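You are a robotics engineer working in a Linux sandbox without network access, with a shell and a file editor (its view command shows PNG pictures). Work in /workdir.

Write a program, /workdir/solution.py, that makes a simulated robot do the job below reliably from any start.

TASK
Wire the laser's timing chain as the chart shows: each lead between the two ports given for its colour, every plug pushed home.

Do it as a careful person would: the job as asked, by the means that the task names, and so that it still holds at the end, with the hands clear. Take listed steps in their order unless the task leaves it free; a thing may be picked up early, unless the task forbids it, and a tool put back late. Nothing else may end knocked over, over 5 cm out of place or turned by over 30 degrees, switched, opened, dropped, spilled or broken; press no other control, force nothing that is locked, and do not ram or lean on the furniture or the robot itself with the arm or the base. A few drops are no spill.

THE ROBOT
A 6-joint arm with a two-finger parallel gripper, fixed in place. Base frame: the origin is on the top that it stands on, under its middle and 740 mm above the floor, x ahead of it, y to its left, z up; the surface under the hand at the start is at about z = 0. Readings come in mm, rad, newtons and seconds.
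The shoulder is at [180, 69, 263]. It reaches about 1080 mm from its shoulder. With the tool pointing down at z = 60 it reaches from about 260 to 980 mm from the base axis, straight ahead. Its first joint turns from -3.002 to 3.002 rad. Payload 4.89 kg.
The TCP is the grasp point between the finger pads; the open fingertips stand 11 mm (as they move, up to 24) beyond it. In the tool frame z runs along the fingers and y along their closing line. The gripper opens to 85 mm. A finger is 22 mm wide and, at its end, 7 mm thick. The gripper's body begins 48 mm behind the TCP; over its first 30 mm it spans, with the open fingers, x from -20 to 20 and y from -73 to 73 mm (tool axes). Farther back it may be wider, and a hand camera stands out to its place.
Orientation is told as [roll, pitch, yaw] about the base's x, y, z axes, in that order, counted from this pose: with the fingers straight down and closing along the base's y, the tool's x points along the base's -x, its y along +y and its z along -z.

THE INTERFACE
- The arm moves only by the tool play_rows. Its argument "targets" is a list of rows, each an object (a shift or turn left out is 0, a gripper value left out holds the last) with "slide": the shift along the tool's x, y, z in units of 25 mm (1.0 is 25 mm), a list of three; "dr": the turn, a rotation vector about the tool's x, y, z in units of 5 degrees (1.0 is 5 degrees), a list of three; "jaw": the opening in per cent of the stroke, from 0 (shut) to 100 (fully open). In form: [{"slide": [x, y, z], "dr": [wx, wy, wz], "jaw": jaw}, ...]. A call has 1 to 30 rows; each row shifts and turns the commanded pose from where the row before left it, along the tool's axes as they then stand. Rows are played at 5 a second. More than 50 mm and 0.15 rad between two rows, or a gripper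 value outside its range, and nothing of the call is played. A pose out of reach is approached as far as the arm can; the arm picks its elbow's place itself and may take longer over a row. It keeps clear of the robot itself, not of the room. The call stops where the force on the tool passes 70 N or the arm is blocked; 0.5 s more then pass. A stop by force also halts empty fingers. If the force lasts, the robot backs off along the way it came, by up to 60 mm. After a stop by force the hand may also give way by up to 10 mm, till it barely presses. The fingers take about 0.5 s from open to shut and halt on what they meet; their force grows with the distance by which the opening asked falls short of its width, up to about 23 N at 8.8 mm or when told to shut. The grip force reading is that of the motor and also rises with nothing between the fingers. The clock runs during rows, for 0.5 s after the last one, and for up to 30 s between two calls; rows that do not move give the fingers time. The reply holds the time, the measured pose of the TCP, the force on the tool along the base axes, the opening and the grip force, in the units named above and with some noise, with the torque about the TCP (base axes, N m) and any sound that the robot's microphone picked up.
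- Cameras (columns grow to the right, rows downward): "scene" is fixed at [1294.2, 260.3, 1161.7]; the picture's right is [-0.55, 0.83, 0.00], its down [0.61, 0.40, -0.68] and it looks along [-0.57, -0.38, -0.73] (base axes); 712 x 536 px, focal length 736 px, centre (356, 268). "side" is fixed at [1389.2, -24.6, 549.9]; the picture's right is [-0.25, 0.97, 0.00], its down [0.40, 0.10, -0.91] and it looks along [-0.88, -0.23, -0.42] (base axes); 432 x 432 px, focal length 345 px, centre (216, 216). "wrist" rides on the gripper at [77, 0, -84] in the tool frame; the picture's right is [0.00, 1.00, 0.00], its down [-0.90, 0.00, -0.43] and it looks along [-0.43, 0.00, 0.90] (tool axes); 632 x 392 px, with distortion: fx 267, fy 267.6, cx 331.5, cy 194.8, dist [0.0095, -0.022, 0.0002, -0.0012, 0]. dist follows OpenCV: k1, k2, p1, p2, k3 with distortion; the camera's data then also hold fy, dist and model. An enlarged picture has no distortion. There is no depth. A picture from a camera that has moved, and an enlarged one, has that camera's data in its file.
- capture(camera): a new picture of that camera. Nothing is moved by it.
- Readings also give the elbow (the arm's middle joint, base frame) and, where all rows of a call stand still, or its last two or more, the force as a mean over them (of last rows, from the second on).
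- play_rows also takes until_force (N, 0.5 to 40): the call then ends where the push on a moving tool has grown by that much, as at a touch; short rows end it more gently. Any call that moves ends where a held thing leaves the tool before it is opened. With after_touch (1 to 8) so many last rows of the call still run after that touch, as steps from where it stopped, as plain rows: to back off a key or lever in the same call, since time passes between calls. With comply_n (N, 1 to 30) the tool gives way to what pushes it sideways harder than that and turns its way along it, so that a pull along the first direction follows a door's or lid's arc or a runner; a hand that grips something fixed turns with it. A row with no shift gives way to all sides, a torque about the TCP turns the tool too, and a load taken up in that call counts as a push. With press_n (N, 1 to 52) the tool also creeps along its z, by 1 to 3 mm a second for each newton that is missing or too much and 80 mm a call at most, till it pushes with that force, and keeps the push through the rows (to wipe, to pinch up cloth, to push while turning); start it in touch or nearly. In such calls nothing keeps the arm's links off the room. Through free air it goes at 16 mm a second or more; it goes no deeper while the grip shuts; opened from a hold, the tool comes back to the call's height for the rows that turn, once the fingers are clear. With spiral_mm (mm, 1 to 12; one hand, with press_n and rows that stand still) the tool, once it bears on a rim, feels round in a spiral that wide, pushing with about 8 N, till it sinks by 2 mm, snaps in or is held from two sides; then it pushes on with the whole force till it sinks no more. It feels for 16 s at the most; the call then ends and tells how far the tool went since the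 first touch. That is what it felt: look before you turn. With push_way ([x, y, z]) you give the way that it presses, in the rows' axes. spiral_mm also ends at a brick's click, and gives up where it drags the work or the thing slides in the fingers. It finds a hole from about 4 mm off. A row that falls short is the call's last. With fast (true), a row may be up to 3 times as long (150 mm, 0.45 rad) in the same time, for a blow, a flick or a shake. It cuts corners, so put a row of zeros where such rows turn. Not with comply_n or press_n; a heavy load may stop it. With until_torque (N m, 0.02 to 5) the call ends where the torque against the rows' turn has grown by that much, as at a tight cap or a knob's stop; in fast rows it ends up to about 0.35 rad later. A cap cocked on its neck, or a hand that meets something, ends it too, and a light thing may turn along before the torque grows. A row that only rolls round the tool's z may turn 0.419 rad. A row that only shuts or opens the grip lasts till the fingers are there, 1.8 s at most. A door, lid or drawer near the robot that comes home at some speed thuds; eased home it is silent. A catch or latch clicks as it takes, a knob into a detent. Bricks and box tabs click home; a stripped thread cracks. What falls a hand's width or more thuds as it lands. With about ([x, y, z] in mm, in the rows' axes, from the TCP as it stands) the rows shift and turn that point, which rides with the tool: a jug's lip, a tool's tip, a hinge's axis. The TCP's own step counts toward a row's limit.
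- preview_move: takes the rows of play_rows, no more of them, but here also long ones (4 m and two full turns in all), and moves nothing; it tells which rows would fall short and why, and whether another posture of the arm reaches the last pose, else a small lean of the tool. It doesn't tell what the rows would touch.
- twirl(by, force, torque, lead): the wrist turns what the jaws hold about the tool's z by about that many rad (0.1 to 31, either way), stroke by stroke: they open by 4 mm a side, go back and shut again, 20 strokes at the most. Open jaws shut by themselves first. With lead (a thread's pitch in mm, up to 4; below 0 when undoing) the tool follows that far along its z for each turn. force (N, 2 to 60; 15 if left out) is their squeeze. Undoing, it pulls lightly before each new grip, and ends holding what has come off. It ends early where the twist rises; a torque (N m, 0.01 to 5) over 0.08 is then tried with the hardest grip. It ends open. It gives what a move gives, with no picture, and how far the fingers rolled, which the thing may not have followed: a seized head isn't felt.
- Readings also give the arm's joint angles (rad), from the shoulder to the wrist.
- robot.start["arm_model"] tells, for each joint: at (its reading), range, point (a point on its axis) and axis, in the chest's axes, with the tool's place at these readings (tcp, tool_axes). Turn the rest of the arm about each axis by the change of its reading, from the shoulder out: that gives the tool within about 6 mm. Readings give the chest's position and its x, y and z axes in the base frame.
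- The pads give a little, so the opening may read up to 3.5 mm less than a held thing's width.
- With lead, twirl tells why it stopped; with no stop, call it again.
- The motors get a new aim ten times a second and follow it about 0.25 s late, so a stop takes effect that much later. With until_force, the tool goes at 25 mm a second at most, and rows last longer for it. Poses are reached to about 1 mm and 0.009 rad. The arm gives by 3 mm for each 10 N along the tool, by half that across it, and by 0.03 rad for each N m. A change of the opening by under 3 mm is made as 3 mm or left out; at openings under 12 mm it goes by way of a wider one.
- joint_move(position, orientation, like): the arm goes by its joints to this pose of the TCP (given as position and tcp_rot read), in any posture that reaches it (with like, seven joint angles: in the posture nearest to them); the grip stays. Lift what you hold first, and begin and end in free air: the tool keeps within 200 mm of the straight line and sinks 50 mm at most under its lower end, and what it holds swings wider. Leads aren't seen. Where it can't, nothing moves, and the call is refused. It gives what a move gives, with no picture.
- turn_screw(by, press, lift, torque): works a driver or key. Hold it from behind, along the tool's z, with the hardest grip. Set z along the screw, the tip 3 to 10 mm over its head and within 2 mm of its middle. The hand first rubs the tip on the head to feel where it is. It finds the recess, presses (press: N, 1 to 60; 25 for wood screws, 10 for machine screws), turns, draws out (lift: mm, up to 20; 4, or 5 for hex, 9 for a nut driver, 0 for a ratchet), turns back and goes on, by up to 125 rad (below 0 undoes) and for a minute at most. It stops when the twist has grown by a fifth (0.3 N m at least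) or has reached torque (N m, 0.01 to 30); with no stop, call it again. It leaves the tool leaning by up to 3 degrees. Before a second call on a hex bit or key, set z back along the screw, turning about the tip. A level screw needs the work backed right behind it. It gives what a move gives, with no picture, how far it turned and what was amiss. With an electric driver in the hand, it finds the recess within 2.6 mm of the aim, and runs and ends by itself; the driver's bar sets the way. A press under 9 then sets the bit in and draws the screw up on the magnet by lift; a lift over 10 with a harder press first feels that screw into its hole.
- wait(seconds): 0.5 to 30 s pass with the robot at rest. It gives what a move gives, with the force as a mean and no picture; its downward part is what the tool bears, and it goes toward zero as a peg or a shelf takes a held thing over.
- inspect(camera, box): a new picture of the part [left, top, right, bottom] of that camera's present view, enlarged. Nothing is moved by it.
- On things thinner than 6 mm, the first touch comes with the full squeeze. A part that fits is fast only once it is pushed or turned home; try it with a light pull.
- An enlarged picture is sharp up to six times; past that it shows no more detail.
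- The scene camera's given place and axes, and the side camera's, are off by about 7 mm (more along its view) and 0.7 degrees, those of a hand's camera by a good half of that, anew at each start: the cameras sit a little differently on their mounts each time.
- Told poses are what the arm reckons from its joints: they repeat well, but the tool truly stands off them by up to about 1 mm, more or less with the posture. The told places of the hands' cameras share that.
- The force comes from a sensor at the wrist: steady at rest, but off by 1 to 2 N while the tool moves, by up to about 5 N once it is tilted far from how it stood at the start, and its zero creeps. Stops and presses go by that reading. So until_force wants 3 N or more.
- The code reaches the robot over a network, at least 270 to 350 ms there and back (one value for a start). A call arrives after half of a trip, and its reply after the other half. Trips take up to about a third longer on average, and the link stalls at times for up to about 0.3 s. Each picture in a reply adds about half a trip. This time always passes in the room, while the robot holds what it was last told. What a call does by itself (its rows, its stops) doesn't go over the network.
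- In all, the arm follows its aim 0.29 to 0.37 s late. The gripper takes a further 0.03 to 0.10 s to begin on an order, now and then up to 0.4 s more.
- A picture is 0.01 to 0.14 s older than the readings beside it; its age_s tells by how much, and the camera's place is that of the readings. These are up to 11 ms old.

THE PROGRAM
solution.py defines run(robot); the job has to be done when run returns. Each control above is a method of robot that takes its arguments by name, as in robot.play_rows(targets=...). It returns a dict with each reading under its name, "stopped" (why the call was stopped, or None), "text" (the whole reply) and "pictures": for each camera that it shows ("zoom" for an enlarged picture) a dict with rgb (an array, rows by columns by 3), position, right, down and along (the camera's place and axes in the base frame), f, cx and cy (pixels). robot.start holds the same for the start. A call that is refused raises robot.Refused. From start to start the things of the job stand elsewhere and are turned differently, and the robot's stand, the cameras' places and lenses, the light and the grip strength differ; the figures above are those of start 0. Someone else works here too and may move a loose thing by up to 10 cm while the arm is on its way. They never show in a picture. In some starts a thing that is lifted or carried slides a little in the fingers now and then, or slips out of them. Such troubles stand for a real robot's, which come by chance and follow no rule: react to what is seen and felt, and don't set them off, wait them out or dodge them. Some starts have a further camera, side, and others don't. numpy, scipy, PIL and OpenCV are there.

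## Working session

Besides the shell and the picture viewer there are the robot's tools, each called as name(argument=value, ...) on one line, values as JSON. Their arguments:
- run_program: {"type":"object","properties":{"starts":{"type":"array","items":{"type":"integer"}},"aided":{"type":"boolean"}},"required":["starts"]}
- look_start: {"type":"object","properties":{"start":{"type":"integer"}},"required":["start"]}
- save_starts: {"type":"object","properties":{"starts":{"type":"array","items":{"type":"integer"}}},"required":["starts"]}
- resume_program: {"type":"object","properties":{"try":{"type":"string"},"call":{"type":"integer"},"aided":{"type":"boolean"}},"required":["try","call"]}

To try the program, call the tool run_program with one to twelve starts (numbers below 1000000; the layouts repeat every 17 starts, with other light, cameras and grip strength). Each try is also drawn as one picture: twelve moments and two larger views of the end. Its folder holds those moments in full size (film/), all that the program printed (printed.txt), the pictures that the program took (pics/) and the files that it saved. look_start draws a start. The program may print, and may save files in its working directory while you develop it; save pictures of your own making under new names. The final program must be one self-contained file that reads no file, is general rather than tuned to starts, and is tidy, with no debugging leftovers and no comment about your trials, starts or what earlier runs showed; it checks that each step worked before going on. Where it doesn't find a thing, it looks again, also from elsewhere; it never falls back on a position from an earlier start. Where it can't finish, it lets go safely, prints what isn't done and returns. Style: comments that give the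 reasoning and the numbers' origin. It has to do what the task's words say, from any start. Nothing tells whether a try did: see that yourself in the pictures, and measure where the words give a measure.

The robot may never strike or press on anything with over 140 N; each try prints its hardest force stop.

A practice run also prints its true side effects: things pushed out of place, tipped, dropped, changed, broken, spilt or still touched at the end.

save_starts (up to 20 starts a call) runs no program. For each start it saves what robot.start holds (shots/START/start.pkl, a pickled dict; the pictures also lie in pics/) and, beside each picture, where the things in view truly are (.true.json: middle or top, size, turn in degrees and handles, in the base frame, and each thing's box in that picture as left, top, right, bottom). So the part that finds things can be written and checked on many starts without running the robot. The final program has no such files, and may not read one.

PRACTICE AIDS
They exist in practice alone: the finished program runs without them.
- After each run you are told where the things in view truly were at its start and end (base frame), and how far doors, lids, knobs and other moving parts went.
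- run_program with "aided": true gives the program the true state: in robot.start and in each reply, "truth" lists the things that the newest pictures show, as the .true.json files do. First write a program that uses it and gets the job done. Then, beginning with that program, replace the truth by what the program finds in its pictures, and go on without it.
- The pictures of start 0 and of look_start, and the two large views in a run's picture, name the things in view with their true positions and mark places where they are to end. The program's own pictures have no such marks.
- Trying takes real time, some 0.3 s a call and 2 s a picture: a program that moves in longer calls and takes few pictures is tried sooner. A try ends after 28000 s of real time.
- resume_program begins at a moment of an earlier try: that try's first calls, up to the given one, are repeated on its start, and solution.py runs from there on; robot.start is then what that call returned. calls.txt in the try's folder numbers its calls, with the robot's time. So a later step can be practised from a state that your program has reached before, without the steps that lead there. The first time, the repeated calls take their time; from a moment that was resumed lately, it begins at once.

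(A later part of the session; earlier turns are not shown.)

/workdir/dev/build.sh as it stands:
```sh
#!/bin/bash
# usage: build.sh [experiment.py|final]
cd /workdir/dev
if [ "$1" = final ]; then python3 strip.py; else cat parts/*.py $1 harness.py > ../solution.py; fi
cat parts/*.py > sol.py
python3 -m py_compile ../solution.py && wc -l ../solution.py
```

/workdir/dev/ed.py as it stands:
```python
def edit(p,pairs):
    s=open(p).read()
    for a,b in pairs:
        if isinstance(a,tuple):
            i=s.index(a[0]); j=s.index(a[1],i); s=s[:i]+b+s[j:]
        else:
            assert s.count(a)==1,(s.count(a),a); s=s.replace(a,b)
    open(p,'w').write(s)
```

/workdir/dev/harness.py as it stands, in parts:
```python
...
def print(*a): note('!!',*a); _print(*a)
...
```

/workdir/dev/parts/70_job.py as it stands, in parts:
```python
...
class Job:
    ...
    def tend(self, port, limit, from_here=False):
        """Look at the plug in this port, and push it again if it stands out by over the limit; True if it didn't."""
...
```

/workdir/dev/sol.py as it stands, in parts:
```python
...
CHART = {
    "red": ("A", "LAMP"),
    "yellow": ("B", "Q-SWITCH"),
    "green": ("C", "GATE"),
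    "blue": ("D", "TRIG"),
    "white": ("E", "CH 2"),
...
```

```bash
cd /workdir/dev && cat parts/70_job.py
```

```text
# ------------------------------------------------------------------------------------------------ the job

CORNER = np.array([FINGER_HALF_WIDTH, 0.0, FINGER_END])  # the fingers' lowest edge while the hand leans back
DEEP = PLUG_RADIUS - 1.0                        # that edge goes so far below a plug's axis: to 1 mm over the bench,
SHALLOW = PLUG_RADIUS - 2 * CABLE_RADIUS - 0.1  # or just over the cables that lie on it
LEAD_LENGTH = 550.0
LEG = 280.0  # a lead at rest is a hairpin, with its bend so far behind the tips
SNAG = 6.0   # a seated plug comes out at 8.5 N, so no lead is pulled harder than this
FIRM = 16.0  # unless its plug is meant to come out
SNUG = 0.7   # from above, against its port's ring, a plug that is home is seen within this of its place
HOME = 1.5   # and within this from any side; a plug snaps in about this far from home
GIVE = 0.27  # mm by which the arm gives for each newton
MOST_TRIES = 12  # failures allowed for each lead
COLOURS = {port: colour for colour, ports in CHART.items() for port in ports}
# Places (u, n) before the row to look down on when a plug is missing, the likeliest first, and how steeply.
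LOOKOUTS = [(-130, 130, 85), (70, 130, 85), (70, 300, 85), (-130, 300, 85), (-130, 450, 85), (120, 450, 85), (270, 150, 85),
            (-330, 130, 85), (-300, 380, 85), (300, 320, 85), (-60, 40, 60), (200, 50, 60), (-280, 50, 60),
            (-200, 180, 62), (20, 200, 62)]


class Mishap(Exception):
    """A step didn't work, but may when it is tried afresh."""


class NoPlug(Mishap):
    """The fingers found a mere cable where a plug was seen."""


class OutOfReach(Mishap):
    """The hand can't get at a lead's loose end."""


@dataclass(frozen=True)
class Hold:
    """A way to hold a plug: the hand leans back by `tilt`; its lowest edge is `back` behind the tip, `sink` under it."""
    tilt: float
    back: float
    sink: float

    @property
    def cost(self):
        """How far it is from the firmest hold, which has 17 mm of the barrel between the pads."""
        return abs(self.tilt - 20) / 7 + abs(self.back - 38) / 5 + 2 * (self.sink < DEEP)

    @property
    def span(self):
        """The part of the plug, behind its tip, on which the fingers would trap a cable. They lean back over its top."""
        return np.array([max(self.back - 24, COLLAR_END + 2), self.back + 2 + 2 * PLUG_RADIUS * math.tan(deg(self.tilt))])

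    def plug(self, colour):
        """The plug so held, in the tool frame."""
        axis = np.array([-math.cos(deg(self.tilt)), 0.0, math.sin(deg(self.tilt))])
        return Plug(colour, CORNER + self.sink * np.cross([0, -1, 0], axis) + self.back * axis, axis)


HOLDS = sorted([Hold(tilt, back, DEEP) for tilt in (20, 16, 14, 12, 8) for back in (38, 44, 50)]
               + [Hold(tilt, back, DEEP) for tilt, back in ((27, 32), (27, 38), (13, 52), (12, 53))]
               + [Hold(tilt, back, SHALLOW) for tilt, back in ((12, 39), (12, 44), (8, 39), (8, 44), (17, 32.5))],
               key=lambda hold: hold.cost)
# Ways to take a plug: (cost, hold, yaw, roll). The shutting fingers turn a plug by a few degrees, which helps at the last
# joint's end. In a shallow hold the hand can also lean away from a panel, till the lower finger meets the bench.
GRASPS = sorted(((hold.cost + abs(yaw) / 6 + abs(roll) / 10, hold, yaw, roll) for hold in HOLDS for yaw in (0, 7, -7, 14, -14)
                 for roll in ((0, 9, -9, 17, -17) if hold.sink == SHALLOW else (0,))), key=lambda grasp: grasp[0])
# Ways in to a port: their cost, and the tip's first and last place (u, n, z) before it. Where the robot's own foot leaves
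# little room, the hand rolls aside and comes in along the panel.
ENTRIES = ((0, (0, 66, 25), (0, 16, 0)), (1, (0, 16, 55), (0, 8, 0)), (1.5, (90, 23, 25), (0, 8, 0)),
           (3, (90, 13, 15), (0, 3, 0)), (3, (70, 6, 35), (0, 3, 0)))
ROLLS = (0, -10, 10, -20, 20, -25, -30, -35, -40, -50, -55, -60, -65)
# Where none of these fits, the hand lies as flat as the bench allows, brings the tip by these places (u, n, z) to the
# port's mouth, and swings about it a little to pass between the panel and the foot.
FLAT = deg(-71)
SQUEEZE = ((90, 10, 15), (12, 3, 0), (1.3, 1, 0))
SWINGS = np.radians(np.arange(-5, 5.1, 0.25))
# The port's mouth draws the pin in from 2 mm off; if the pin misses, these shifts (u, z) of the aim are tried in turn.
# The squeeze spends some of that play to gain room, so it gives that back first.
AIMS = ((0, 0), (0, 0), (0, 2.2), (0, -2.2), (2.2, 0), (-2.2, 0))
SQUEEZE_AIMS = ((0, 0), (-1.3, 0), (-2.4, 0), (-1.3, 2.2), (-1.3, -2.2), (1.3, 0))


def posing(held, tip, heading, pitch=0.0, roll=0.0):
    """The hand's pose that puts a held plug's tip there, pointing that way."""
    return Pose(tip, heading, math.asin(held.axis[2]) + pitch, roll).putting(held.tip, tip)


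def swung(pose, centre, angle):
    """The pose turned about the vertical through this centre."""
    return replace(pose, place=centre + Rotation.from_rotvec(angle * UP).apply(pose.place - centre),
                   heading=pose.heading + angle)


def opening_for(radius, skew):
    """The opening that clears something round by 3 mm a side when the fingers stand so many degrees askew to it."""
    return max(2 * radius / math.cos(deg(skew)) + 2 * FINGER_HALF_WIDTH * math.tan(deg(abs(skew))) + 6, 15.0)


class Job:
    def __init__(self, arm, bench):
        self.arm, self.bench = arm, bench
        self.cast = None  # the grey bench's chroma in the hand camera's pictures
        self.loose = []   # the plugs on the bench, as last seen
        self.views = []   # the pictures from above, the newest first
        self.recent = []  # those taken since a lead was last touched
        self.spots = []   # and the places that they were meant to show
        self.docking = {}  # what `docking_cost` has worked out
        self.waits = {}   # port: the ports that its plug would shut off
        self.cramped = set()  # the ports that the hand has to squeeze in to
        self.failures = dict.fromkeys(CHART, 0)
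        self.awkward = []  # the plugs that couldn't be taken as they lay
        self.phantoms = []  # the findings that turned out to be no plugs, such as two cables side by side
        self.missed = []   # the poses in which the fingers didn't get what they came for
        self.proud = set()  # the ports whose plugs were last seen standing out

    # ---- finding plugs

    def look_down(self, spot, elevation=85):
        """Look at the bench round this spot from above, and bring the list of loose plugs up to date."""
        arm = self.arm
        self.spots.append(spot)
        sides = sorted(itertools.product((0, 30, -30, 60, -60, 90, -90), (0, 5, -8, -16, -25), (320, 370)),
                       key=lambda side: abs(side[0]) / 30 + abs(side[1]) / 4 + side[2] / 50)
        if not arm.travel(arm.viewpoint(spot * [1, 1, 0], self.bench.row.inward - deg(aside), deg(elevation + steeper),
                                        distance, deg(16)) for aside, steeper, distance in sides):
            return
        # This part of the picture is free of the fingers.
        view = View(arm.robot.inspect(camera="wrist", box=[150, 0, 512, 225])["pictures"]["zoom"], arm.camera_error)
        if self.cast is None:
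            tints = chroma(view.rgb)
            self.cast = np.median(tints.real) + 1j * np.median(tints.imag)
        view.leads = mark_leads(view, self.cast, {COLOURS[port] for port in self.bench.filled})
        self.views.insert(0, view)
        self.recent.append(view)
        keep("down", self, view)
        found = [plug for plug in find_plugs(view, self.bench, self.cast) if self.is_loose(plug)]
        for plug in found:
            plug.cable = trace_cable(plug, view, self.cast)
            plug.under = lying_across(plug, [plug.at(COLLAR_END + 2), plug.at(BOOT_END)] + [place for place, _ in plug.cable])
        # An older finding stands unless this picture shows that the plug has moved since.
        older = [plug for plug in self.loose if all(math.dist(plug.middle, other.middle) > 11 for other in found)
                 and (plug.view in self.recent or not view.shows(view.project(plug.at([-5, 70])), 10).all())]
        plugs = sorted(found + older, key=lambda plug: (plug.view not in self.recent, -plug.score))
        self.loose = [plug for colour, ports in CHART.items()
                      for plug in [plug for plug in plugs if plug.colour == colour][:len(set(ports) - self.bench.filled)]]

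    def is_loose(self, plug):
        """Whether to take this finding for a plug on the bench. Plugs in the ports look much the same from above."""
        place = plug.view.at_height(plug.view.project(plug.middle), PORT_HEIGHT)
        seated = any(math.dist(place, self.seated(port).middle) < 15 and plug.colour in (COLOURS[port], "white")
                     for port in self.bench.filled)
        doubted = any(other.colour == plug.colour and math.dist(other.middle, plug.middle) < 30 for other in self.phantoms)
        return not seated and plug.score > (0.87 if doubted else 0.7)

    def lost_end(self, colour):
        """A stand-in for a plug that isn't found, where its cable is seen farthest from the lead's ports; or None."""
        ports = np.mean([self.bench.port(port) for port in set(CHART[colour]) & self.bench.filled or CHART[colour]], 0)
        ends = []
        for view in self.recent:
            places = view.at_height(np.argwhere(view.leads[colour] > view.leads["thick"])[::5, ::-1], PLUG_RADIUS)
            before = (self.bench.row.to_local(places)[:, 1] > 10) & (self.bench.distance(places) > 10)
            ends += [(place, view) for place in places[before] if math.dist(place, ports) < LEAD_LENGTH - BOOT_END]
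        tried = []
        for place, view in sorted(ends, key=lambda end: -math.dist(end[0], ports)):
            if len(tried) < 40 and all(math.dist(place, other) > 15 for other in tried):
                tried.append(place)
                plugs = [Plug(colour, place + BOOT_END * level(heading), level(heading), view=view)
                         for heading in np.radians(np.arange(0, 360, 30))]
                for plug in plugs:
                    plug.cable = trace_cable(plug, view, self.cast)
                plug = max(plugs, key=lambda plug: len(plug.cable))
                if len(plug.cable) >= 8:  # no speck or glint is 80 mm long
                    return plug
        return None

    def seated(self, port, out=0.0):
        """The plug in this port, so far from home."""
        normal = self.bench.panel(port).axes[1]
        return Plug(COLOURS[port], self.bench.port(port) + normal * (out - PIN_END), -normal)

    def view_of(self, points):
        """The newest picture from above that shows all these points, or None."""
        return next((view for view in self.views if view.shows(view.project(points)).all()), None)

    def clutter(self, place):
        """The share of the bench round this place that leads cover."""
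        points = place + grid(*[np.arange(-36, 37, 3)] * 2, [0])
        view = self.view_of(points)
        return sample(view.leads["any"], view.project(points)).mean() if view else 0.02

    def crowding(self, pose, opening, place, direction, radius):
        """How much of the room under and between the fingers is taken by other things than this round one, 0 to 1."""
        reach = opening / 2 + FINGER_THICKNESS
        # The pads' ends, and their backs as far as these can't just shoulder a plug aside.
        points = pose.to_base(np.concatenate([grid(np.arange(-11, 14, 2), np.linspace(1 - reach, reach - 1, 27), [FINGER_END]),
                                              grid(np.arange(-7, 8, 2), [-reach - 3, -reach - 1, reach + 1, reach + 3], [17])]))
        view = self.view_of(points)
        if view is None:
            return 0.01
        # (mask, the height at which to look, how high such a thing gets): a wired lead may hang in the air.
        layers = [("any", radius, 2 * CABLE_RADIUS - 0.7), ("thick", radius, 2 * PLUG_RADIUS - 1.5)]
        layers += [("wired", height, height + 5) for height in (10, 25, PORT_HEIGHT)]
        taken = []
        for mask, height, top in layers:
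            pixels = view.project(points * [1, 1, 0] + height * UP)
            beside = np.abs((view.at_height(pixels, radius) - place) @ np.cross(UP, direction)) > radius + 2
            taken.append(sample(view.leads[mask], pixels) * beside * (points[:, 2] < top))
        return np.any(taken, 0).mean()

    # ---- planning

    def room(self, poses):
        """What these poses leave round the shut hand. Leeway counts for more, as the robot keeps a margin of its own."""
        return np.minimum(self.arm.clearance(poses, 2 * PLUG_RADIUS, 5), self.arm.leeway(poses) + 1.5)

    def at_port(self, port, held, roll, place):
        """The pose with the held plug's tip at this place (u, n, z) from the port."""
        panel = self.bench.panel(port)
        tip = self.bench.port(port) + np.asarray(place) @ panel.axes
        if port not in self.cramped:
            return posing(held, tip, panel.inward, roll=roll)
        poses = [posing(held, tip, panel.inward, swing, roll) for swing in SWINGS]
        return poses[np.argmax(self.room(poses) - 20 * np.abs(SWINGS))]

    def docks(self, port, held, slack=0.0):
        """Ways to bring a held plug home, the roomy ones first: (cost, [entry, just before the port, ..., home])."""
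        arm = self.arm
        if port in self.cramped:
            way = [self.at_port(port, held, FLAT, place) for place in (*SQUEEZE, (0, -PIN_END, 0))]
            if self.room(steps_along(way[0], way, 10.0, 1.0)).min() > 0.6 - slack / 4:
                yield 9, way
            return
        # A push is aimed 4 mm past home, as the arm gives; so a way with less leeway than 6 mm is a last resort.
        for (tight, leeway), roll in itertools.product(((0, 6), (6, 1), (8, -slack)), ROLLS):
            home = self.at_port(port, held, deg(roll), (0, -PIN_END, 0))
            for cost, *places in ENTRIES if arm.is_clear([home], 2.5 - slack / 3, leeway) else ():
                way = [self.at_port(port, held, deg(roll), place) for place in places]
                if arm.is_clear(steps_along(way[0], way, 25.0, 1.0), 4 - slack / 3, leeway):
                    yield tight + abs(roll) / 10 + cost, way + [home]

    def docking_cost(self, port, hold):
        neighbours = frozenset(other for other in self.bench.filled if self.are_neighbours(port, other))
        key = port, hold, port in self.cramped, neighbours
        if key not in self.docking:
            self.docking[key] = next(self.docks(port, hold.plug(COLOURS[port])), [math.inf])[0]
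        return self.docking[key]

    def are_neighbours(self, port, other):
        return math.dist(self.bench.port(port), self.bench.port(other)) < 190

    def way_in(self, port, held, via, slack):
        """A way by these poses that ends with the held plug just before the port, from where it can go home; or None."""
< truncated lines 251-558 >
..., slack=5) for shift in shifts)), None)
        if not way:
            raise Mishap("the port can't be reached with the plug held so")
        if not arm.feel_along(way, SNAG):
            raise Mishap("the lead is caught" if arm.width > 11 else "the plug slipped out of the fingers")

    def see_held(self):
        """Bring the held plug's place in the hand up to date; returns the picture."""
        arm = self.arm
        if arm.width < 11:
            raise Mishap("the plug slipped out of the fingers")
        view = arm.look(around(arm.now.to_base([-16, 0, 27]), 26))
        keep("before", self, view)
        seen = fit_held(arm.held, view, self.cast)
        note("  held", ((seen.tip - arm.held.tip) @ np.array([arm.held.axis, [0, 1, 0], np.cross([0, -1, 0], arm.held.axis)]).T).round(1),
             round(math.degrees(math.asin(seen.axis[2]) - math.asin(arm.held.axis[2])), 1), round(seen.score, 2), arm.width, arm.reading["gripper_force"])
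        if seen.score < 0.33:
            raise Mishap("the plug has slid out of line in the fingers")
        arm.held = seen
        return view

    def port_offset(self, view, port):
        """How far (u, n, z) this picture shows the port from its surveyed place, going by its neighbours too."""
        bench, panel, offsets = self.bench, self.bench.panel(port), []
        for other, pixel in bench.sight_ports(view, bench.owner[port], 4).items():
            ray = view.ray(pixel)
            seen = view.place - ray * panel.to_local(view.place)[1] / (ray @ panel.axes[1])
            offsets.append((seen - bench.port(other)) @ panel.axes.T)
        note("  ports", np.round(offsets, 1).tolist())
        return np.median(offsets + [np.zeros(3)] * (len(offsets) % 2 == 0), axis=0)

    def push(self, port, travel=PIN_END, stuck=12.0, most=26.0):
        """Push the held plug on, step by step. Returns whether the port has it, and the tip's n at the first touch.

        In its port a plug gives by 4 mm while the force grows to 15 N; then it is heard to snap in, and is home within
        2 mm. Beside the port it doesn't give, and is left at the force `stuck`. No push goes on for more than `travel`
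        after the first touch, or past the force `most`: the plug is then sliding in the fingers, or about to.
        """
        arm, panel = self.arm, self.bench.panel(port)
        arm.rest()
        zero = arm.force
        depths, forces = [panel.to_local(arm.now.to_base(arm.held.tip))[1]], [0.0]
        touch, snap, gone, roll = None, None, 0.0, arm.now.roll
        tilts = [self.at_port(port, arm.held, roll, (0, depths[0], 0)).tilt]
        while depths[-1] > (touch or 0) - 11 and forces[-1] < most and len(depths) < 34:
            # An instrument may slide from 17 N on, so the steps get shorter toward the end.
            step = 1.7 if forces[-1] < 7 else 1.2 if snap is None or forces[-1] < 12 else 0.7
            now, aim = arm.now, max(depths[-1] - GIVE * forces[-1] - step, -PIN_END)
            tilts.append(self.at_port(port, arm.held, roll, (0, aim, 0)).tilt)
            tip = now.to_base(arm.held.tip) - step * panel.axes[1]
            goal = now.moved(0, tilt=tilts[-1] - tilts[-2]).putting(arm.held.tip, tip)
            # Two rows that stand still make the force a mean.
            arm.reading = arm.robot.play_rows(targets=rows_for(now, [goal]) + [{}, {}])
            depths.append(panel.to_local(arm.now.to_base(arm.held.tip))[1])
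            forces.append((arm.force - zero) @ panel.axes[1])
            if "snap" in arm.reading.get("heard", ""):
                snap = depths[-1]
            if touch is None and forces[-1] > 3.5:
                touch = depths[-1] if forces[-1] - forces[-2] > 4 else np.interp(3.5, forces[-2:], depths[-2:])
            gone = 0.0 if touch is None else touch - depths[-1]
            if snap is None:
                ended = gone > travel or forces[-1] > stuck and gone < 1.2
            else:
                ended = snap - depths[-1] > 2.2 or forces[-1] > 15 and depths[-2] - depths[-1] < 0.7
            stalled = len(depths) > 3 and depths[-4] - depths[-1] < 0.5 and forces[-1] - forces[-4] < 1.5
            if ended or stalled:
                break
        note("  push", snap is not None, " ".join(f"{d:.1f}/{f:.0f}" for d, f in zip(depths, forces)), ((arm.force - zero) @ panel.axes.T).round())
        arm.move([arm.now.moved(panel.axes[1] * GIVE * max(forces[-1], 0))])
        # A plug that jams half way lines itself up when it is let go, and can be pushed on, if there is room to take it anew.
        return snap is not None or gone > 3 and forces[-1] > 15 and port not in self.cramped, touch

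    def plug_in(self, port):
        """Push the held plug home from just before its port."""
        arm, panel = self.arm, self.bench.panel(port)
        planned = arm.held
        view = self.see_held()
        # If the plug has shifted in the fingers, the hand may need another way in.
        if math.dist(planned.tip, arm.held.tip) > 3.5 or planned.axis @ arm.held.axis < math.cos(deg(5)) \
                or port not in self.cramped and not arm.reaches([self.at_port(port, arm.held, arm.now.roll, (0, -PIN_END, 0))]):
            self.carry(port, 3 * panel.axes[1])
            view = self.see_held()
        before, offset = arm.now, self.port_offset(view, port)
        mouth, aims = (SQUEEZE[-1], SQUEEZE_AIMS) if port in self.cramped else ((0, 3, 0), AIMS)
        for aside, up in aims:
            start = self.at_port(port, arm.held, before.roll, offset + mouth + [aside, 0, up])
            arm.move([start], until_force=SNAG)
            note("  start", ((arm.now.to_base(arm.held.tip) - self.bench.port(port)) @ panel.axes.T).round(1), (offset + mouth).round(1), round(math.degrees(start.tilt - math.asin(arm.held.axis[2])), 1), self.room([start, arm.now]).round(1), arm.reading["stopped"], "short" in arm.reading["text"])
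            inside, touch = self.push(port)
            if inside:
                return
            out = max(4 - panel.to_local(arm.now.to_base(arm.held.tip))[1], 4)
            arm.move([start, before] if port in self.cramped else [arm.now.moved(panel.axes[1] * out)], until_force=FIRM)
            view = self.see_held()
            if touch is not None:
                # The touch tells how far along the line of sight the plug is, which a picture tells least well.
                sight = unit(arm.held.tip - view.pose.to_tool(view.place)) * [1, 0, 1]
                arm.held = replace(arm.held, tip=arm.held.tip + sight * np.clip(touch / (sight @ arm.held.axis), -4, 4))
        raise Mishap("the plug doesn't go into the port")

    def stands_out(self, port):
        """How far from home the hand camera sees this port's plug: infinite if the port is empty, None if it is hidden."""
        view = self.arm.look([around(place, 14) for place in self.seated(port).at(np.array([5.0, 55.0]))])
        self.bench.follow(view, self.bench.owner[port])
        home = self.seated(port)
        keep("seated", self, view, home)
        # A plug that stands out may pass for one that is home if its collar is taken for its barrel, so the best fit counts.
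        plug = max((fit_plug(self.seated(port, out), [view], self.cast, np.array([4, 1, 0.4, deg(2), deg(1 + out / 2)]))
                    for out in (0.0, 4.0, 8.0)), key=lambda plug: plug.score.sum())
        note("  sits", port, ((plug.tip - home.tip) @ self.bench.panel(port).axes.T).round(1), plug.score)
        # The barrel's sides have to be met, and its front or its rear.
        if plug.score[:2].mean() > 0.4 and max(plug.score[2], plug.score[4:].mean()) > 0.65:
            # The port's ring shares the picture's errors, and goes along when its instrument slides.
            note("  out", port, round((home.tip - plug.tip) @ home.axis - self.bench.ring_out(view, port), 1))
            return (home.tip - plug.tip) @ home.axis - self.bench.ring_out(view, port)
        return None if self.bench.see_port(view, port, 4) is None else math.inf

    def check(self, port, limit, from_here=False):
        """What `stands_out` tells of this port. Where that is over the limit or hidden, other sides are tried."""
        arm, inward = self.arm, self.bench.panel(port).inward
        outs = [self.stands_out(port)] if from_here else []
        # Where the hand can't get over this port, a view of its nearest neighbour shows it too.
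        middles = sorted((self.seated(other).middle for other in COLOURS), key=lambda at: math.dist(at, self.bench.port(port)))
        for middle, (aside, elevation) in itertools.product(middles[:2], ((0, 62), (-35, 55), (-65, 50), (25, 60), (-85, 40))):
            seen = [out for out in outs if out is not None]
            if seen and (seen[-1] < limit or len(seen) > 1):
                break
            if arm.travel(itertools.islice(arm.viewpoints(middle, inward + deg(aside), deg(elevation), 200, deg(8)), 50), 10):
                outs.append(self.stands_out(port))
        return min((out for out in outs if out is not None), default=None)

    def tend(self, port, limit, from_here=False):
        """Look at the plug in this port, and push it again if it stands out by over the limit; True if it didn't."""
        # If no side shows the port, the last push, which was felt to go home, still stands.
        first = out = self.check(port, limit, from_here) or 0.0
        for allowed in (limit, HOME):
            if allowed < out < math.inf:
                self.bench.filled.remove(port)
                if self.take_seated(port, out):
                    # One that is nearly home slides at 9 N; farther out it may still have to snap in, at up to 23 N.
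                    self.push(port, travel=out + 2, stuck=math.inf, most=19 + out)
                    self.let_go()
                self.bench.filled.add(port)
                out = self.check(port, HOME, from_here=True) or 0.0
        self.proud.discard(port)
        if out == math.inf:
            self.bench.filled.remove(port)
        elif out > HOME:
            self.proud.add(port)
        return first <= limit

    def connect(self, plug, port):
        if not self.pick(plug, port):
            self.failures[plug.colour] += 0.5
            return self.lay_out(plug, port)
        self.loose.remove(plug)
        self.carry(port, 55 * UP, 35 * UP)
        try:
            self.plug_in(port)
        except Mishap:
            # The fingers may have slid off a plug that the port holds.
            self.put_down()
            if self.check(port, HOME) in (None, math.inf):
                raise
        else:
            self.let_go()
        self.bench.filled.add(port)
        self.tend(port, HOME, from_here=True)
        if port not in self.bench.filled:
            raise Mishap("the plug doesn't stay in its port")
        # A finished lead gets a good look, as its plugs are easier to get at before their neighbours are in.
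        for end in CHART[plug.colour] if self.bench.filled.issuperset(CHART[plug.colour]) else ():
            self.tend(end, SNUG)
            if end not in self.bench.filled:
                raise Mishap(f"its plug has come out of {end}")

    def wire(self):
        """Fill the ports that can be filled."""
        row = self.bench.row
        lookouts = [(row.to_base([u, n, 0]), elevation) for u, n, elevation in LOOKOUTS]
        unsearched = list(lookouts)
        while any(map(self.open_ports, CHART)):
            choice = self.choose()
            # A begun lead's other plug is sought at once, before more leads lie on it.
            missing = [colour for colour in CHART if len(self.open_ports(colour)) in ((1,) if choice else (1, 2))
                       and all(plug.colour != colour for plug in self.loose)]
            if missing and unsearched:
                self.look_down(*unsearched.pop(0))
                continue
            if stand_ins := list(filter(None, map(self.lost_end, missing))):
                self.loose += stand_ins
                self.awkward += stand_ins
                continue
            if begun := [port for colour in missing for port in set(CHART[colour]) & self.bench.filled]:
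                print(f"{COLOURS[begun[0]]} lead: its loose end is not found")
                self.failures[COLOURS[begun[0]]] += 3
                self.draw_out(begun[0])
                unsearched = [(self.arm.now.place, 85)] + lookouts
                continue
            if not choice:
                return
            plug, port = choice
            stale = plug.view not in self.recent
            if stale or all(math.dist(plug.at(70.0), spot) > 100 for spot in self.spots):
                self.look_down(plug.at(70.0))
                self.loose = [other for other in self.loose if not (stale and other is plug)]
                continue
            note("==", plug.colour, port, row.to_local(plug.middle)[:2].round(), round(math.degrees(wrap(plug.heading - row.inward))), round(plug.score, 2), plug.under or "")
            unsearched = list(lookouts)
            try:
                self.connect(plug, port)
            except Mishap as mishap:
                print(f"{plug.colour} lead to {port}: {mishap}")
                self.failures[plug.colour] += 1
                if isinstance(mishap, NoPlug):
                    self.phantoms.append(plug)
                    self.loose = [other for other in self.loose if other is not plug]
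                self.recent, self.spots = [], []
                self.put_down()
                for other in set(CHART[plug.colour]) & self.bench.filled if isinstance(mishap, OutOfReach) else ():
                    self.draw_out(other)
                unsearched.insert(0, (self.arm.now.place, 85))

    def run(self):
        self.arm.grip(OPEN)
        for u, n, elevation in LOOKOUTS[:4]:
            self.look_down(self.bench.row.to_base([u, n, 0]), elevation)
        self.plan_order()
        # Work on one lead may draw another's plug out, so all are looked at again until none has needed a hand.
        for limit in (SNUG, SNUG, HOME, HOME):
            self.wire()
            if all([self.tend(port, limit) for port in self.bench.owner if port in self.bench.filled]):
                return

    def withdraw(self):
        """Take the hand up over the open bench."""
        row = self.bench.row
        self.arm.travel(Pose(row.to_base([u, n, 250]), row.inward) for u, n in ((0, 200), (100, 150), (100, 300)))


def run(robot):
    arm = Arm(robot)
    try:
        job = Job(arm, survey(arm))
    except Unfinished as reason:
        print(f"Not done: no lead is wired, as {reason}.")
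        return
    try:
        job.run()
    except robot.Refused as refusal:
        print(f"The robot refused a step: {refusal}")
        job.put_down()
    job.withdraw()
    missing = [port for port in COLOURS if port not in job.bench.filled - job.proud]
    print(f"Not done: no plug is home in {', '.join(missing)}." if missing else "All twelve plugs are home.")
```

View /workdir/dev/m1.png

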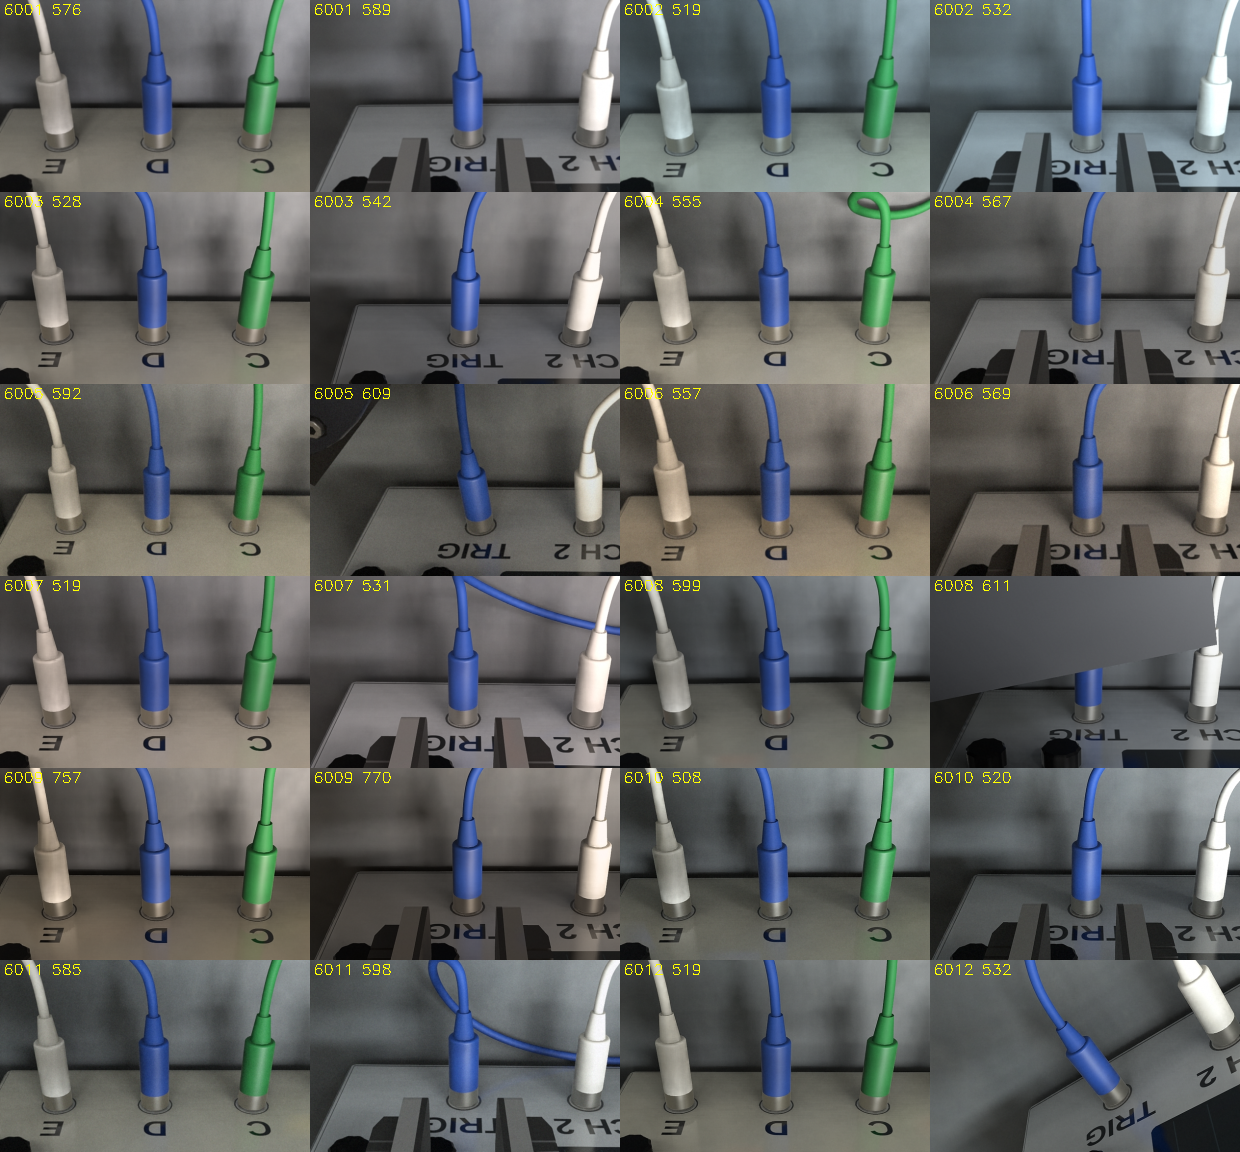

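```bash
cd /workdir/dev && sed -n 248,562p parts/70_job.py | cut -c1-200 | head -170
```

```text
    def way_in(self, port, held, via, slack):
        """A way by these poses that ends with the held plug just before the port, from where it can go home; or None."""
        for _, (entry, *rest) in itertools.islice(self.docks(port, held, slack), 8):
            way = self.arm.way_to(entry, via, then=rest)
            if way:
                return way + rest[:1]
        return None

    def plan_order(self):
        """Find the ports that the hand can get at, and those that it needs their neighbours' room for."""
        def cost(port, filled):
            self.bench.filled = filled
            return next((hold.cost + cost for hold in HOLDS if (cost := self.docking_cost(port, hold)) < math.inf), 99)

        self.cramped = {port for port in COLOURS if cost(port, set()) == 99}
        alone = {port: cost(port, set()) for port in COLOURS}
        self.waits = {port: set() for port in COLOURS if alone[port] < 99}
        losses = {(port, other): cost(port, {other}) - alone[port]
                  for port, other in itertools.permutations(self.waits, 2) if self.are_neighbours(port, other)}
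        self.bench.filled = set()
        for (port, other), loss in losses.items():
            if loss > max(losses[other, port], 1.5):
                self.waits[other].add(port)
        note("costs", {port: round(cost, 1) for port, cost in alone.items() if cost}, {port: waits for port, waits in self.waits.items() if waits})

    def wanted(self, port):
        return port in self.waits and port not in self.bench.filled and self.failures[COLOURS[port]] < MOST_TRIES

    def open_ports(self, colour):
        """The ports to fill now. A lead isn't begun while its other end would have to lie about and get buried."""
        ports = list(filter(self.wanted, CHART[colour]))
        return [] if any(self.wanted(other) and other not in ports for port in ports for other in self.waits[port]) else ports

    def grasps(self, plug, port):
        """Ways to take this plug where it lies and bring it to this port, the best first: (cost, hold, pose, opening)."""
        tip = plug.tip + UP * max(PLUG_RADIUS - plug.middle[2], 0)
        for cost, hold, yaw, roll in sorted(GRASPS, key=lambda grasp: grasp[0] + self.docking_cost(port, grasp[1])):
            pose = posing(hold.plug(plug.colour), tip, plug.heading, plug.pitch, deg(roll))
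            pose, opening = swung(pose, plug.at(hold.back - 9), deg(yaw)), opening_for(PLUG_RADIUS, yaw)
            covered = plug.view and lying_across(plug, plug.at(hold.span))
            if not covered and self.crowding(pose, opening, tip, plug.axis, PLUG_RADIUS) < 0.018 \
                    and self.docking_cost(port, hold) < math.inf and self.can_come_down(pose, opening):
                yield cost, hold, pose, opening

    def can_come_down(self, pose, opening):
        return all(pose.apart(other) > 6 for other in self.missed) \
            and self.arm.is_clear([pose.moved(UP * up) for up in (0, 20, 40, 60)], 3.5, 2, opening)

    def setbacks(self, plug):
        """How often this plug couldn't be taken as it lies."""
        return sum(other.colour == plug.colour and math.dist(other.tip, plug.tip) < 6 for other in self.awkward)

    def burying(self, colour, plugs):
        """Over how many of these plugs this lead would arch when it is wired; those close to a panel count double."""
        places = np.reshape([(plug.middle - self.bench.port(port)) @ self.bench.panel(port).axes.T
                             for port in self.open_ports(colour) for plug in plugs if plug.colour != colour], (-1, 3))
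        return sum(((np.abs(places[:, 0]) < 45) & (places[:, 1] < n)).sum() for n in (70, 130))

    def choose(self):
        """The plug to take next and its port, or None if no wanted plug is known."""
        options = []
        for plug in self.loose:
            mates = [other for other in self.loose if other.colour == plug.colour and other is not plug]
            # A lead that lies on this one would be dragged along, so it comes first, unless it would then bury this one.
            covered = any(len(self.open_ports(colour)) == 2 and not self.burying(colour, [plug] + mates)
                          for other in [plug] + mates for colour in other.under)
            for port in self.open_ports(plug.colour):
                grasp, place = not self.setbacks(plug) and next(self.grasps(plug, port), None), self.bench.port(port)
                # Plugs near the panels come first, as wired leads would cover them; a begun lead is finished.
                cost = (self.bench.distance(plug.tip, 500) + 0.2 * math.dist(plug.tip, place)
                        - 900 * any(other in self.bench.filled for other in CHART[plug.colour])
                        + (15 * grasp[0] if grasp else 200) + 250 * covered + 110 * self.burying(plug.colour, self.loose)
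                        + 60 * (self.setbacks(plug) + max(self.failures[plug.colour] - 2, 0)))
                for mate in mates:
                    # A lead is a springy hairpin. Unless the move opens it, it drives the other plug under this one.
                    side = np.cross(UP, plug.axis + mate.axis + 1e-3)
                    opening = (place - mate.tip) @ unit(side) * np.sign((plug.middle - mate.middle) @ side)
                    cost += np.clip(90 - opening, 0, 200) * (math.dist(plug.tip, mate.tip) < 130)
                options.append((cost, plug, port))
        return min(options, key=lambda option: option[0])[1:] if options else None

    # ---- taking plugs

    def measure(self, plug, poses, opening):
        """Look at a loose plug from two sides of these poses, ending above it; returns its exact place."""
        arm, views = self.arm, []
        for shifts in ((50, -50, 30, -30), (0,)):
            goals = [pose.moved(UP * 60 + level(pose.heading + math.pi / 2) * shift) for pose in poses for shift in shifts]
            if arm.travel(goals, clearance=3.5, jaw=opening):
                views.append(arm.look([around(plug.at(5), 14), around(plug.at(50), 14)]))
        if not views:
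            return plug
        # The plug may be propped up on cables, or have been found the wrong way round.
        pixel = plug.view.project(plug.middle)
        best = None
        for height, way in ((0, 1), (0, -1), (5, 1), (10, 1), (16, 1), (24, 1)):
            middle = plug.view.at_height(pixel, PLUG_RADIUS + height)
            guess = replace(plug, tip=middle + way * (plug.tip - plug.middle), axis=way * plug.axis)
            fitted = fit_plug(guess, views, self.cast, np.array([4, 3, 1.0 + height / 4, deg(6), deg(3 + height)]))
            if best is None or fitted.score.sum() > best.score.sum():
                best = fitted
            if best.score[:4].min() > 0.7:
                break
        note("  measured", best.middle.round(1), round(math.degrees(best.pitch), 1), len(views), best.score)
        if best.score[:4].mean() < 0.55:
            raise Mishap("the plug is not where it was seen")
        return best

    def take(self, pose, opening, play, widths):
        """Come down on a thing, at most `play` short of this pose, and shut the fingers on it; returns where."""
        arm = self.arm
        way = arm.way_to(pose.moved(UP * 40), then=[pose])
        self.missed.append(pose)
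        if not way or not arm.move(way, jaw=opening):
            raise Mishap("the hand can't get there")
        self.recent, self.spots = [], []
        if not arm.move([pose], until_force=SNAG) and arm.now.place[2] > pose.place[2] + play:
            raise Mishap("the fingers came down on something")
        arm.grip(0)
        if not widths[0] < arm.width < widths[1]:
            raise (NoPlug if 2 < arm.width < min(widths[0], 4) else Mishap)(f"the fingers shut to {arm.width} mm")
        self.missed.pop()
        pose = arm.now
        # The fingers may bear on the bench, and the end of that pressure would be felt as a pull on the lead.
        arm.move([pose.moved(4 * UP)])
        return pose

    def pick(self, plug, port):
        """Take a loose plug for this port; False if the hand can't get at it."""
        arm = self.arm
        first = [] if self.setbacks(plug) else list(itertools.islice(self.grasps(plug, port), 3))
        self.awkward.append(plug)
        if not first:
            return False
        exact = self.measure(plug, [pose for _, _, pose, _ in first], first[0][3])
        hopeless = set()
        for _, hold, pose, opening in itertools.islice(self.grasps(exact, port), 40):
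            above = pose.moved(UP * 55)
            if hold in hopeless or not arm.way_to(above, then=[pose]):
                continue
            if not self.way_in(port, hold.plug(plug.colour), [above], slack=0):
                hopeless.add(hold)
                continue
            note("  hold", hold, round(math.degrees(wrap(pose.heading - exact.heading))), round(math.degrees(pose.roll)))
            # The pads centre the plug and line it up; the rest of its place in the hand stays as it lay.
            lying = exact.in_tool(self.take(pose, opening, hold.sink - 1.3, (11.0, 14.5)))
            axis = unit(lying.axis * [1, 0, 1])
            arm.held = Plug(plug.colour, lying.at(31.0) * [1, 0, 1] + 31.0 * axis, axis)
            self.awkward.pop()
            return True
        return False

    def pinches(self, plug):
        """Ways to take a plug anyhow, by its barrel or its cable, the best first: (pose, opening, skew, radius)."""
        options = []
        # Close to its port the lead's wired end hangs in the air, where the fingers would shut on it instead.
        wired = [self.seated(port).at(np.array([0.0, 140.0])) * [1, 1, 0]
                 for port in CHART[plug.colour] if port in self.bench.filled]
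        spots = [(plug.at(31.0), plug.axis, PLUG_RADIUS, PLUG_RADIUS - sink) for sink in (DEEP, SHALLOW) if plug.is_seen]
        spots += [(*spot, CABLE_RADIUS, 0.7) for spot in plug.cable[1:]]
        for (index, (place, direction, radius, height)), flip, skew, tilt in itertools.product(
                enumerate(spots), (0, 180), (0, 25, -25, 50, -50), (0, 15, 30)):
            # Askew to a cable, the hand can lean away from a panel that it runs along.
            pose = Pose(place, math.atan2(direction[1], direction[0]) + deg(flip + skew), deg(tilt))
            pose = pose.putting(CORNER, place * [1, 1, 0] + UP * height - (5 if tilt else 11) * level(pose.heading))
            opening = opening_for(radius, skew)
            if opening < 45:
                cost = (index + abs(skew) / 8 + tilt / 10 + flip / 180
                        + 250 * self.crowding(pose, opening, place, direction, radius)
```

```bash
cd /workdir/dev && sed -n 418,562p parts/70_job.py | cut -c1-200
```

```text
                        + sum(5 for other in self.missed if math.dist(pose.place, other.place) < 20)
                        + sum(10 for ends in wired if from_line(place, *ends) < 40))
                options.append((cost, pose, opening, skew, radius))
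        return (option[1:] for option in sorted(options, key=lambda option: option[0]) if self.can_come_down(*option[1:3]))

    def clearings(self, plug, port, bend):
        """Swings about the bend that bring a plug into the open, the best first: (angle, how much nearer, the plug then).

        A leg that is only drawn back springs forward again. Swung aside about the bend, it stays.
        """
        fixed = [self.bench.port(other) for other in CHART[plug.colour] if other in self.bench.filled]
        earlier = [other.tip for other in self.awkward if other.colour == plug.colour]
        options = []
        for angle, nearer in grid([-100, -75, -55, -40, -28, -18, 18, 28, 40, 55, 75, 100], [0, 40, -70, -150, -230]):
            moved = swung(Pose(plug.tip + nearer * unit(bend - plug.tip), plug.heading), bend, deg(angle))
            laid = Plug(plug.colour, moved.place, level(moved.heading))
            u, n, _ = self.bench.row.to_local(laid.tip)
            # These bounds keep the plug on the free part of the bench, before the row.
            if -400 < u < 400 and 70 < n < 420 and all(math.dist(laid.tip, place) < 0.77 * LEAD_LENGTH for place in fixed):
                grasp = posing(HOLDS[0].plug(plug.colour), laid.tip, laid.heading)
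                room = min(self.bench.distance(laid.middle), self.arm.leeway([grasp, grasp.moved(UP * 60)]).min() + 100, 140)
                opening = min([math.dist(laid.tip, place) for place in fixed] + [200])
                cost = (abs(abs(angle) - 35) / 25 + abs(nearer) / 40 - room / 25 - opening / 50 + 30 * self.clutter(laid.middle)
                        + math.dist(laid.tip, self.bench.port(port)) / 300
                        + sum(2 for tip in earlier if math.dist(tip, laid.tip) < 50))
                options.append((cost, deg(angle), nearer, laid))
        return [option[1:] for option in sorted(options, key=lambda option: option[0])]

    def layings(self, plug, port):
        """Ways to lay a plug down in the open, the best first: (a pinch, the way on from there)."""
        arm = self.arm
        end, direction = plug.cable[-1] if plug.cable else (plug.at(BOOT_END), plug.axis)
        bend = end - direction * (LEG - BOOT_END - 10 * len(plug.cable))
        clearings, pinches = self.clearings(plug, port, bend), list(itertools.islice(self.pinches(plug), 20))
        # Clearings from where the plug can go straight to its port come first.
        direct = (clearing for clearing in clearings[:36] if any(self.grasps(clearing[2], port)))
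        for some in (itertools.islice(direct, 5), itertools.islice(direct, 5), clearings[:10]) if pinches else ():
            # The hand turns along with the cable, or less where the last joint would come to its end.
            for share, pinch, (angle, nearer, _) in itertools.product((1, 0.5, 0), pinches, some):
                pose, opening, skew, _ = pinch
                back, turn = unit((bend - pose.place) * [1, 1, 0]), share * (angle - deg(skew))
                goal = swung(pose.moved(nearer * back + 2 * UP, heading=turn - angle), bend, angle)
                # If there is room, draw the plug out from under what lies on it; then lift it over the other leads.
                drawn = pose.moved(50 * back + 5 * UP)
                drawn = drawn if plug.under and self.can_come_down(drawn, opening) else pose.moved(15 * UP)
                start, lifted, above = arm.unwound([pose, drawn.moved(45 * UP), goal.moved(55 * UP)])
                if abs(above.heading - start.heading - turn) < 1 and self.can_come_down(goal, opening) \
                        and (way := arm.route(lifted, above)):
                    yield pinch, [drawn, lifted] + way + [goal]

    def lay_out(self, plug, port):
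        """Take a plug that can't go to its port as it lies, and lay it down in the open."""
        arm = self.arm
        plug.cable = max([plug.cable] + [trace_cable(plug, view, self.cast) for view in self.recent], key=len)
        for (pose, opening, skew, radius), way in itertools.islice(self.layings(plug, port), 60):
            if arm.way_to(pose.moved(UP * 40), then=[pose] + way):
                note("  laying", self.bench.row.to_local(pose.place).round(), "to", self.bench.row.to_local(way[-1].place).round(), round(math.degrees(wrap(way[-1].heading - pose.heading))), "skew", s
                self.take(pose, opening, radius + 0.4 - pose.to_base(CORNER)[2], (radius / 2, 2 * radius + 2.5))
                done = arm.feel_along(way, SNAG)
                moved = plug.in_tool(pose.moved(0, heading=-deg(skew))).in_base(arm.now)
                self.loose = [moved if other is plug else other for other in self.loose]
                if not done:
                    self.missed.append(pose)
                    raise Mishap("the lead is caught")
                return self.let_go()
        self.awkward += [plug] * 4  # so that any other plug is tried before this one is again
        raise OutOfReach("neither the plug nor its cable can be reached")

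    def take_seated(self, port, out):
        """Take hold of the plug that stands so far out of this port. Returns its way out of there, or None."""
        arm = self.arm
        for hold in HOLDS:
            held = hold.plug(COLOURS[port])
            for _, (*way_in, home) in itertools.islice(self.docks(port, held), 1):
                pose = self.at_port(port, held, home.roll, (0, out - PIN_END, 0))
                off = pose.moved(-22 * pose.axes[:, 2])
                way = arm.is_clear([off], 2.5) and arm.way_to(off, then=[pose, home])
                if way and arm.move(way, jaw=OPEN + 3) and arm.move([pose], until_force=SNAG):
                    arm.grip(0)
                    if arm.width < 11:
                        return self.let_go()
                    arm.held = held
                    return way_in[::-1]
        return None

    def draw_out(self, port):
        """Unplug a lead whose other end is lost or out of reach, and draw it into the open by the plug from this port."""
        arm, place = self.arm, self.bench.port(port)
        self.bench.filled.remove(port)
        way_out = self.take_seated(port, 0.0)
        if not way_out:
            return self.bench.filled.add(port)
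        self.recent, self.spots = [], []
        self.loose = [plug for plug in self.loose if plug.colour != COLOURS[port]]
        if arm.move(way_out, until_force=FIRM):
            # The farther the plug goes, the more of the lead comes after it.
            spots = sorted(self.bench.row.to_base(grid([-250, 0, 250], [280], [80])), key=lambda spot: -math.dist(spot, place))
            goals = [Pose(spot, math.atan2(*(spot - place)[1::-1]) + deg(aside), arm.now.tilt)
                     for spot in spots for aside in (0, 40, -40)]
            ways = (arm.way_to(goal) for goal in goals if arm.is_clear([goal], 15, 15))
            arm.feel_along(next(filter(None, ways), [arm.now]), SNAG)
        self.put_down()

    def let_go(self):
        """Open the fingers and draw them off."""
        arm = self.arm
        opening = max(OPEN, arm.width + 6 * (arm.reading["gripper_force"] > 5))
        arm.grip(opening)
        arm.held = None
        now, along = arm.now, self.bench.row.axes[0]
        back, off = -level(now.heading), now.moved(-22 * now.axes[:, 2])
        ways = [[off, off.moved(shift)] for shift in (40 * UP + 10 * back, 40 * UP, 15 * UP + 60 * along)]
        ways += [[now.moved(60 * UP)], [off], [now.moved(-12 * now.axes[:, 2])]]
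        clearance, leeway = min(arm.clearance([now], opening)[0] - 1, 3), min(arm.leeway([now])[0] - 4, 0)
        for way in ways:
            if arm.is_clear(steps_along(now, way, 15.0, 1.0), clearance, leeway, opening) and arm.reaches(way):
                arm.move(way, step=15)
                return

    def put_down(self):
        """Lower whatever the fingers hold onto the bench, away from the panels, and let go."""
        arm, axes = self.arm, self.bench.row.axes
        now = arm.now
        if arm.width > 1 and arm.reading["gripper_force"] > 5 and now.to_base(CORNER)[2] > 15:
            out = max(130 - self.bench.row.to_local(now.place)[1], 0)
            for u, n in ((0, out), (100, out), (200, out), (0, 0)):
                over = replace(now, roll=0.0).moved([u, n, 0] @ axes)
                down = over.moved(UP * (5 - over.to_base(CORNER)[2]))
                way = arm.is_clear([over, down], 4) and arm.way_to(over, then=[down])
                if way:
                    if not arm.feel_along(way + [down], SNAG) and arm.now.apart(down) < 20:
                        arm.move([arm.now.moved(3 * UP)])  # the fingers aren't to open while they bear on something
                    break
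        self.let_go()

    # ---- plugging in

    def carry(self, port, *shifts):
        """Bring the held plug to just before its port, beginning with the first of these shifts that will do."""
        arm = self.arm
        way = next(filter(None, (self.way_in(port, arm.held, [arm.now.moved(shift)], slack=5) for shift in shifts)), None)
        if not way:
            raise Mishap("the port can't be reached with the plug held so")
        if not arm.feel_along(way, SNAG):
            raise Mishap("the lead is caught" if arm.width > 11 else "the plug slipped out of the fingers")
```

```bash
cd /workdir/dev && python3 - <<'E'
from ed import edit
edit('parts/70_job.py',[
('''            if all([self.tend(port, limit) for port in self.bench.owner if port in self.bench.filled]):
                return
''','''            sound = all([self.tend(port, limit) for port in self.bench.owner if port in self.bench.filled])
            if sound and self.bench.filled.issuperset(self.waits):
                return
            # A lead that was given up has been moved by every try, and so have the others: it gets a fresh chance.
            self.failures = dict.fromkeys(CHART, 0)
            self.awkward, self.phantoms, self.missed, self.recent, self.spots = [], [], [], [], []
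'''),
('MOST_TRIES = 12  # failures allowed for each lead','MOST_TRIES = 12  # failures allowed for each lead in a round'),
])
E
./build.sh empty.py; python3 -c "
for s in range(6000,6200):
    if s%17==8: print(s,end=' ')"; cat t76.sh; cat logs.py | head -30
```

```text
2052 ../solution.py
6009 6026 6043 6060 6077 6094 6111 6128 6145 6162 6179 6196 #!/bin/bash
# pushes that weren't plain, and the last look at every port
for r in $(ls ../runs | grep ^$1); do f=$(find ../runs/$r -name notes.txt); echo "== $r: pushes $(grep -c ' push ' $f), snaps $(grep -c 'push True' $f); last outs: $(grep '  out' $f | tail -12 | awk '{printf "%s ", $NF}')"; grep -A3 -E "push False|push True -" $f | grep -E "push False|push True -|  out" | cut -c1-190; done
import pickle, cv2, numpy as np, sys
def read(d,pics=True):
    out=[]
    with open(f'/workdir/runs/{d}/log.pkl','rb') as f:
        while True:
            try: n,kw,rep=pickle.load(f)
            except Exception: break
            if pics and isinstance(rep,dict):
                for p in rep['pictures'].values(): p['rgb']=cv2.imdecode(p['rgb'],1)
            out.append((n,kw,rep))
    return out
if __name__=='__main__':
    L=read(sys.argv[1],False); a=int(sys.argv[2]); b=int(sys.argv[3]) if len(sys.argv)>3 else len(L)
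    for i,(n,kw,rep) in list(enumerate(L))[a:b]:
        if isinstance(rep,str): print(i,n,'REFUSED',rep); continue
        if n=='preview_move': print(i,'preview',len(kw['targets']),rep['text'][:260]); continue
        if 'position' in rep: print(i,n,len(kw.get('targets',[])),{k:v for k,v in kw.items() if k!='targets'},'t',rep['clock'],rep['position'],rep['tcp_rot'],'F',rep['ft_force'],'w',rep['grip_width'],(rep['stopped'] or '')[:60],{k:v for k,v in rep.items() if k not in ('position','tcp_rot','ft_force','ft_torque','grip_width','gripper_force','clock','joint angles','elbow','chest position','chest axes','text','pictures','stopped','truth','mean force','arm_model') and 'joints allow' not in k})
        else: print(i,n,kw)
```

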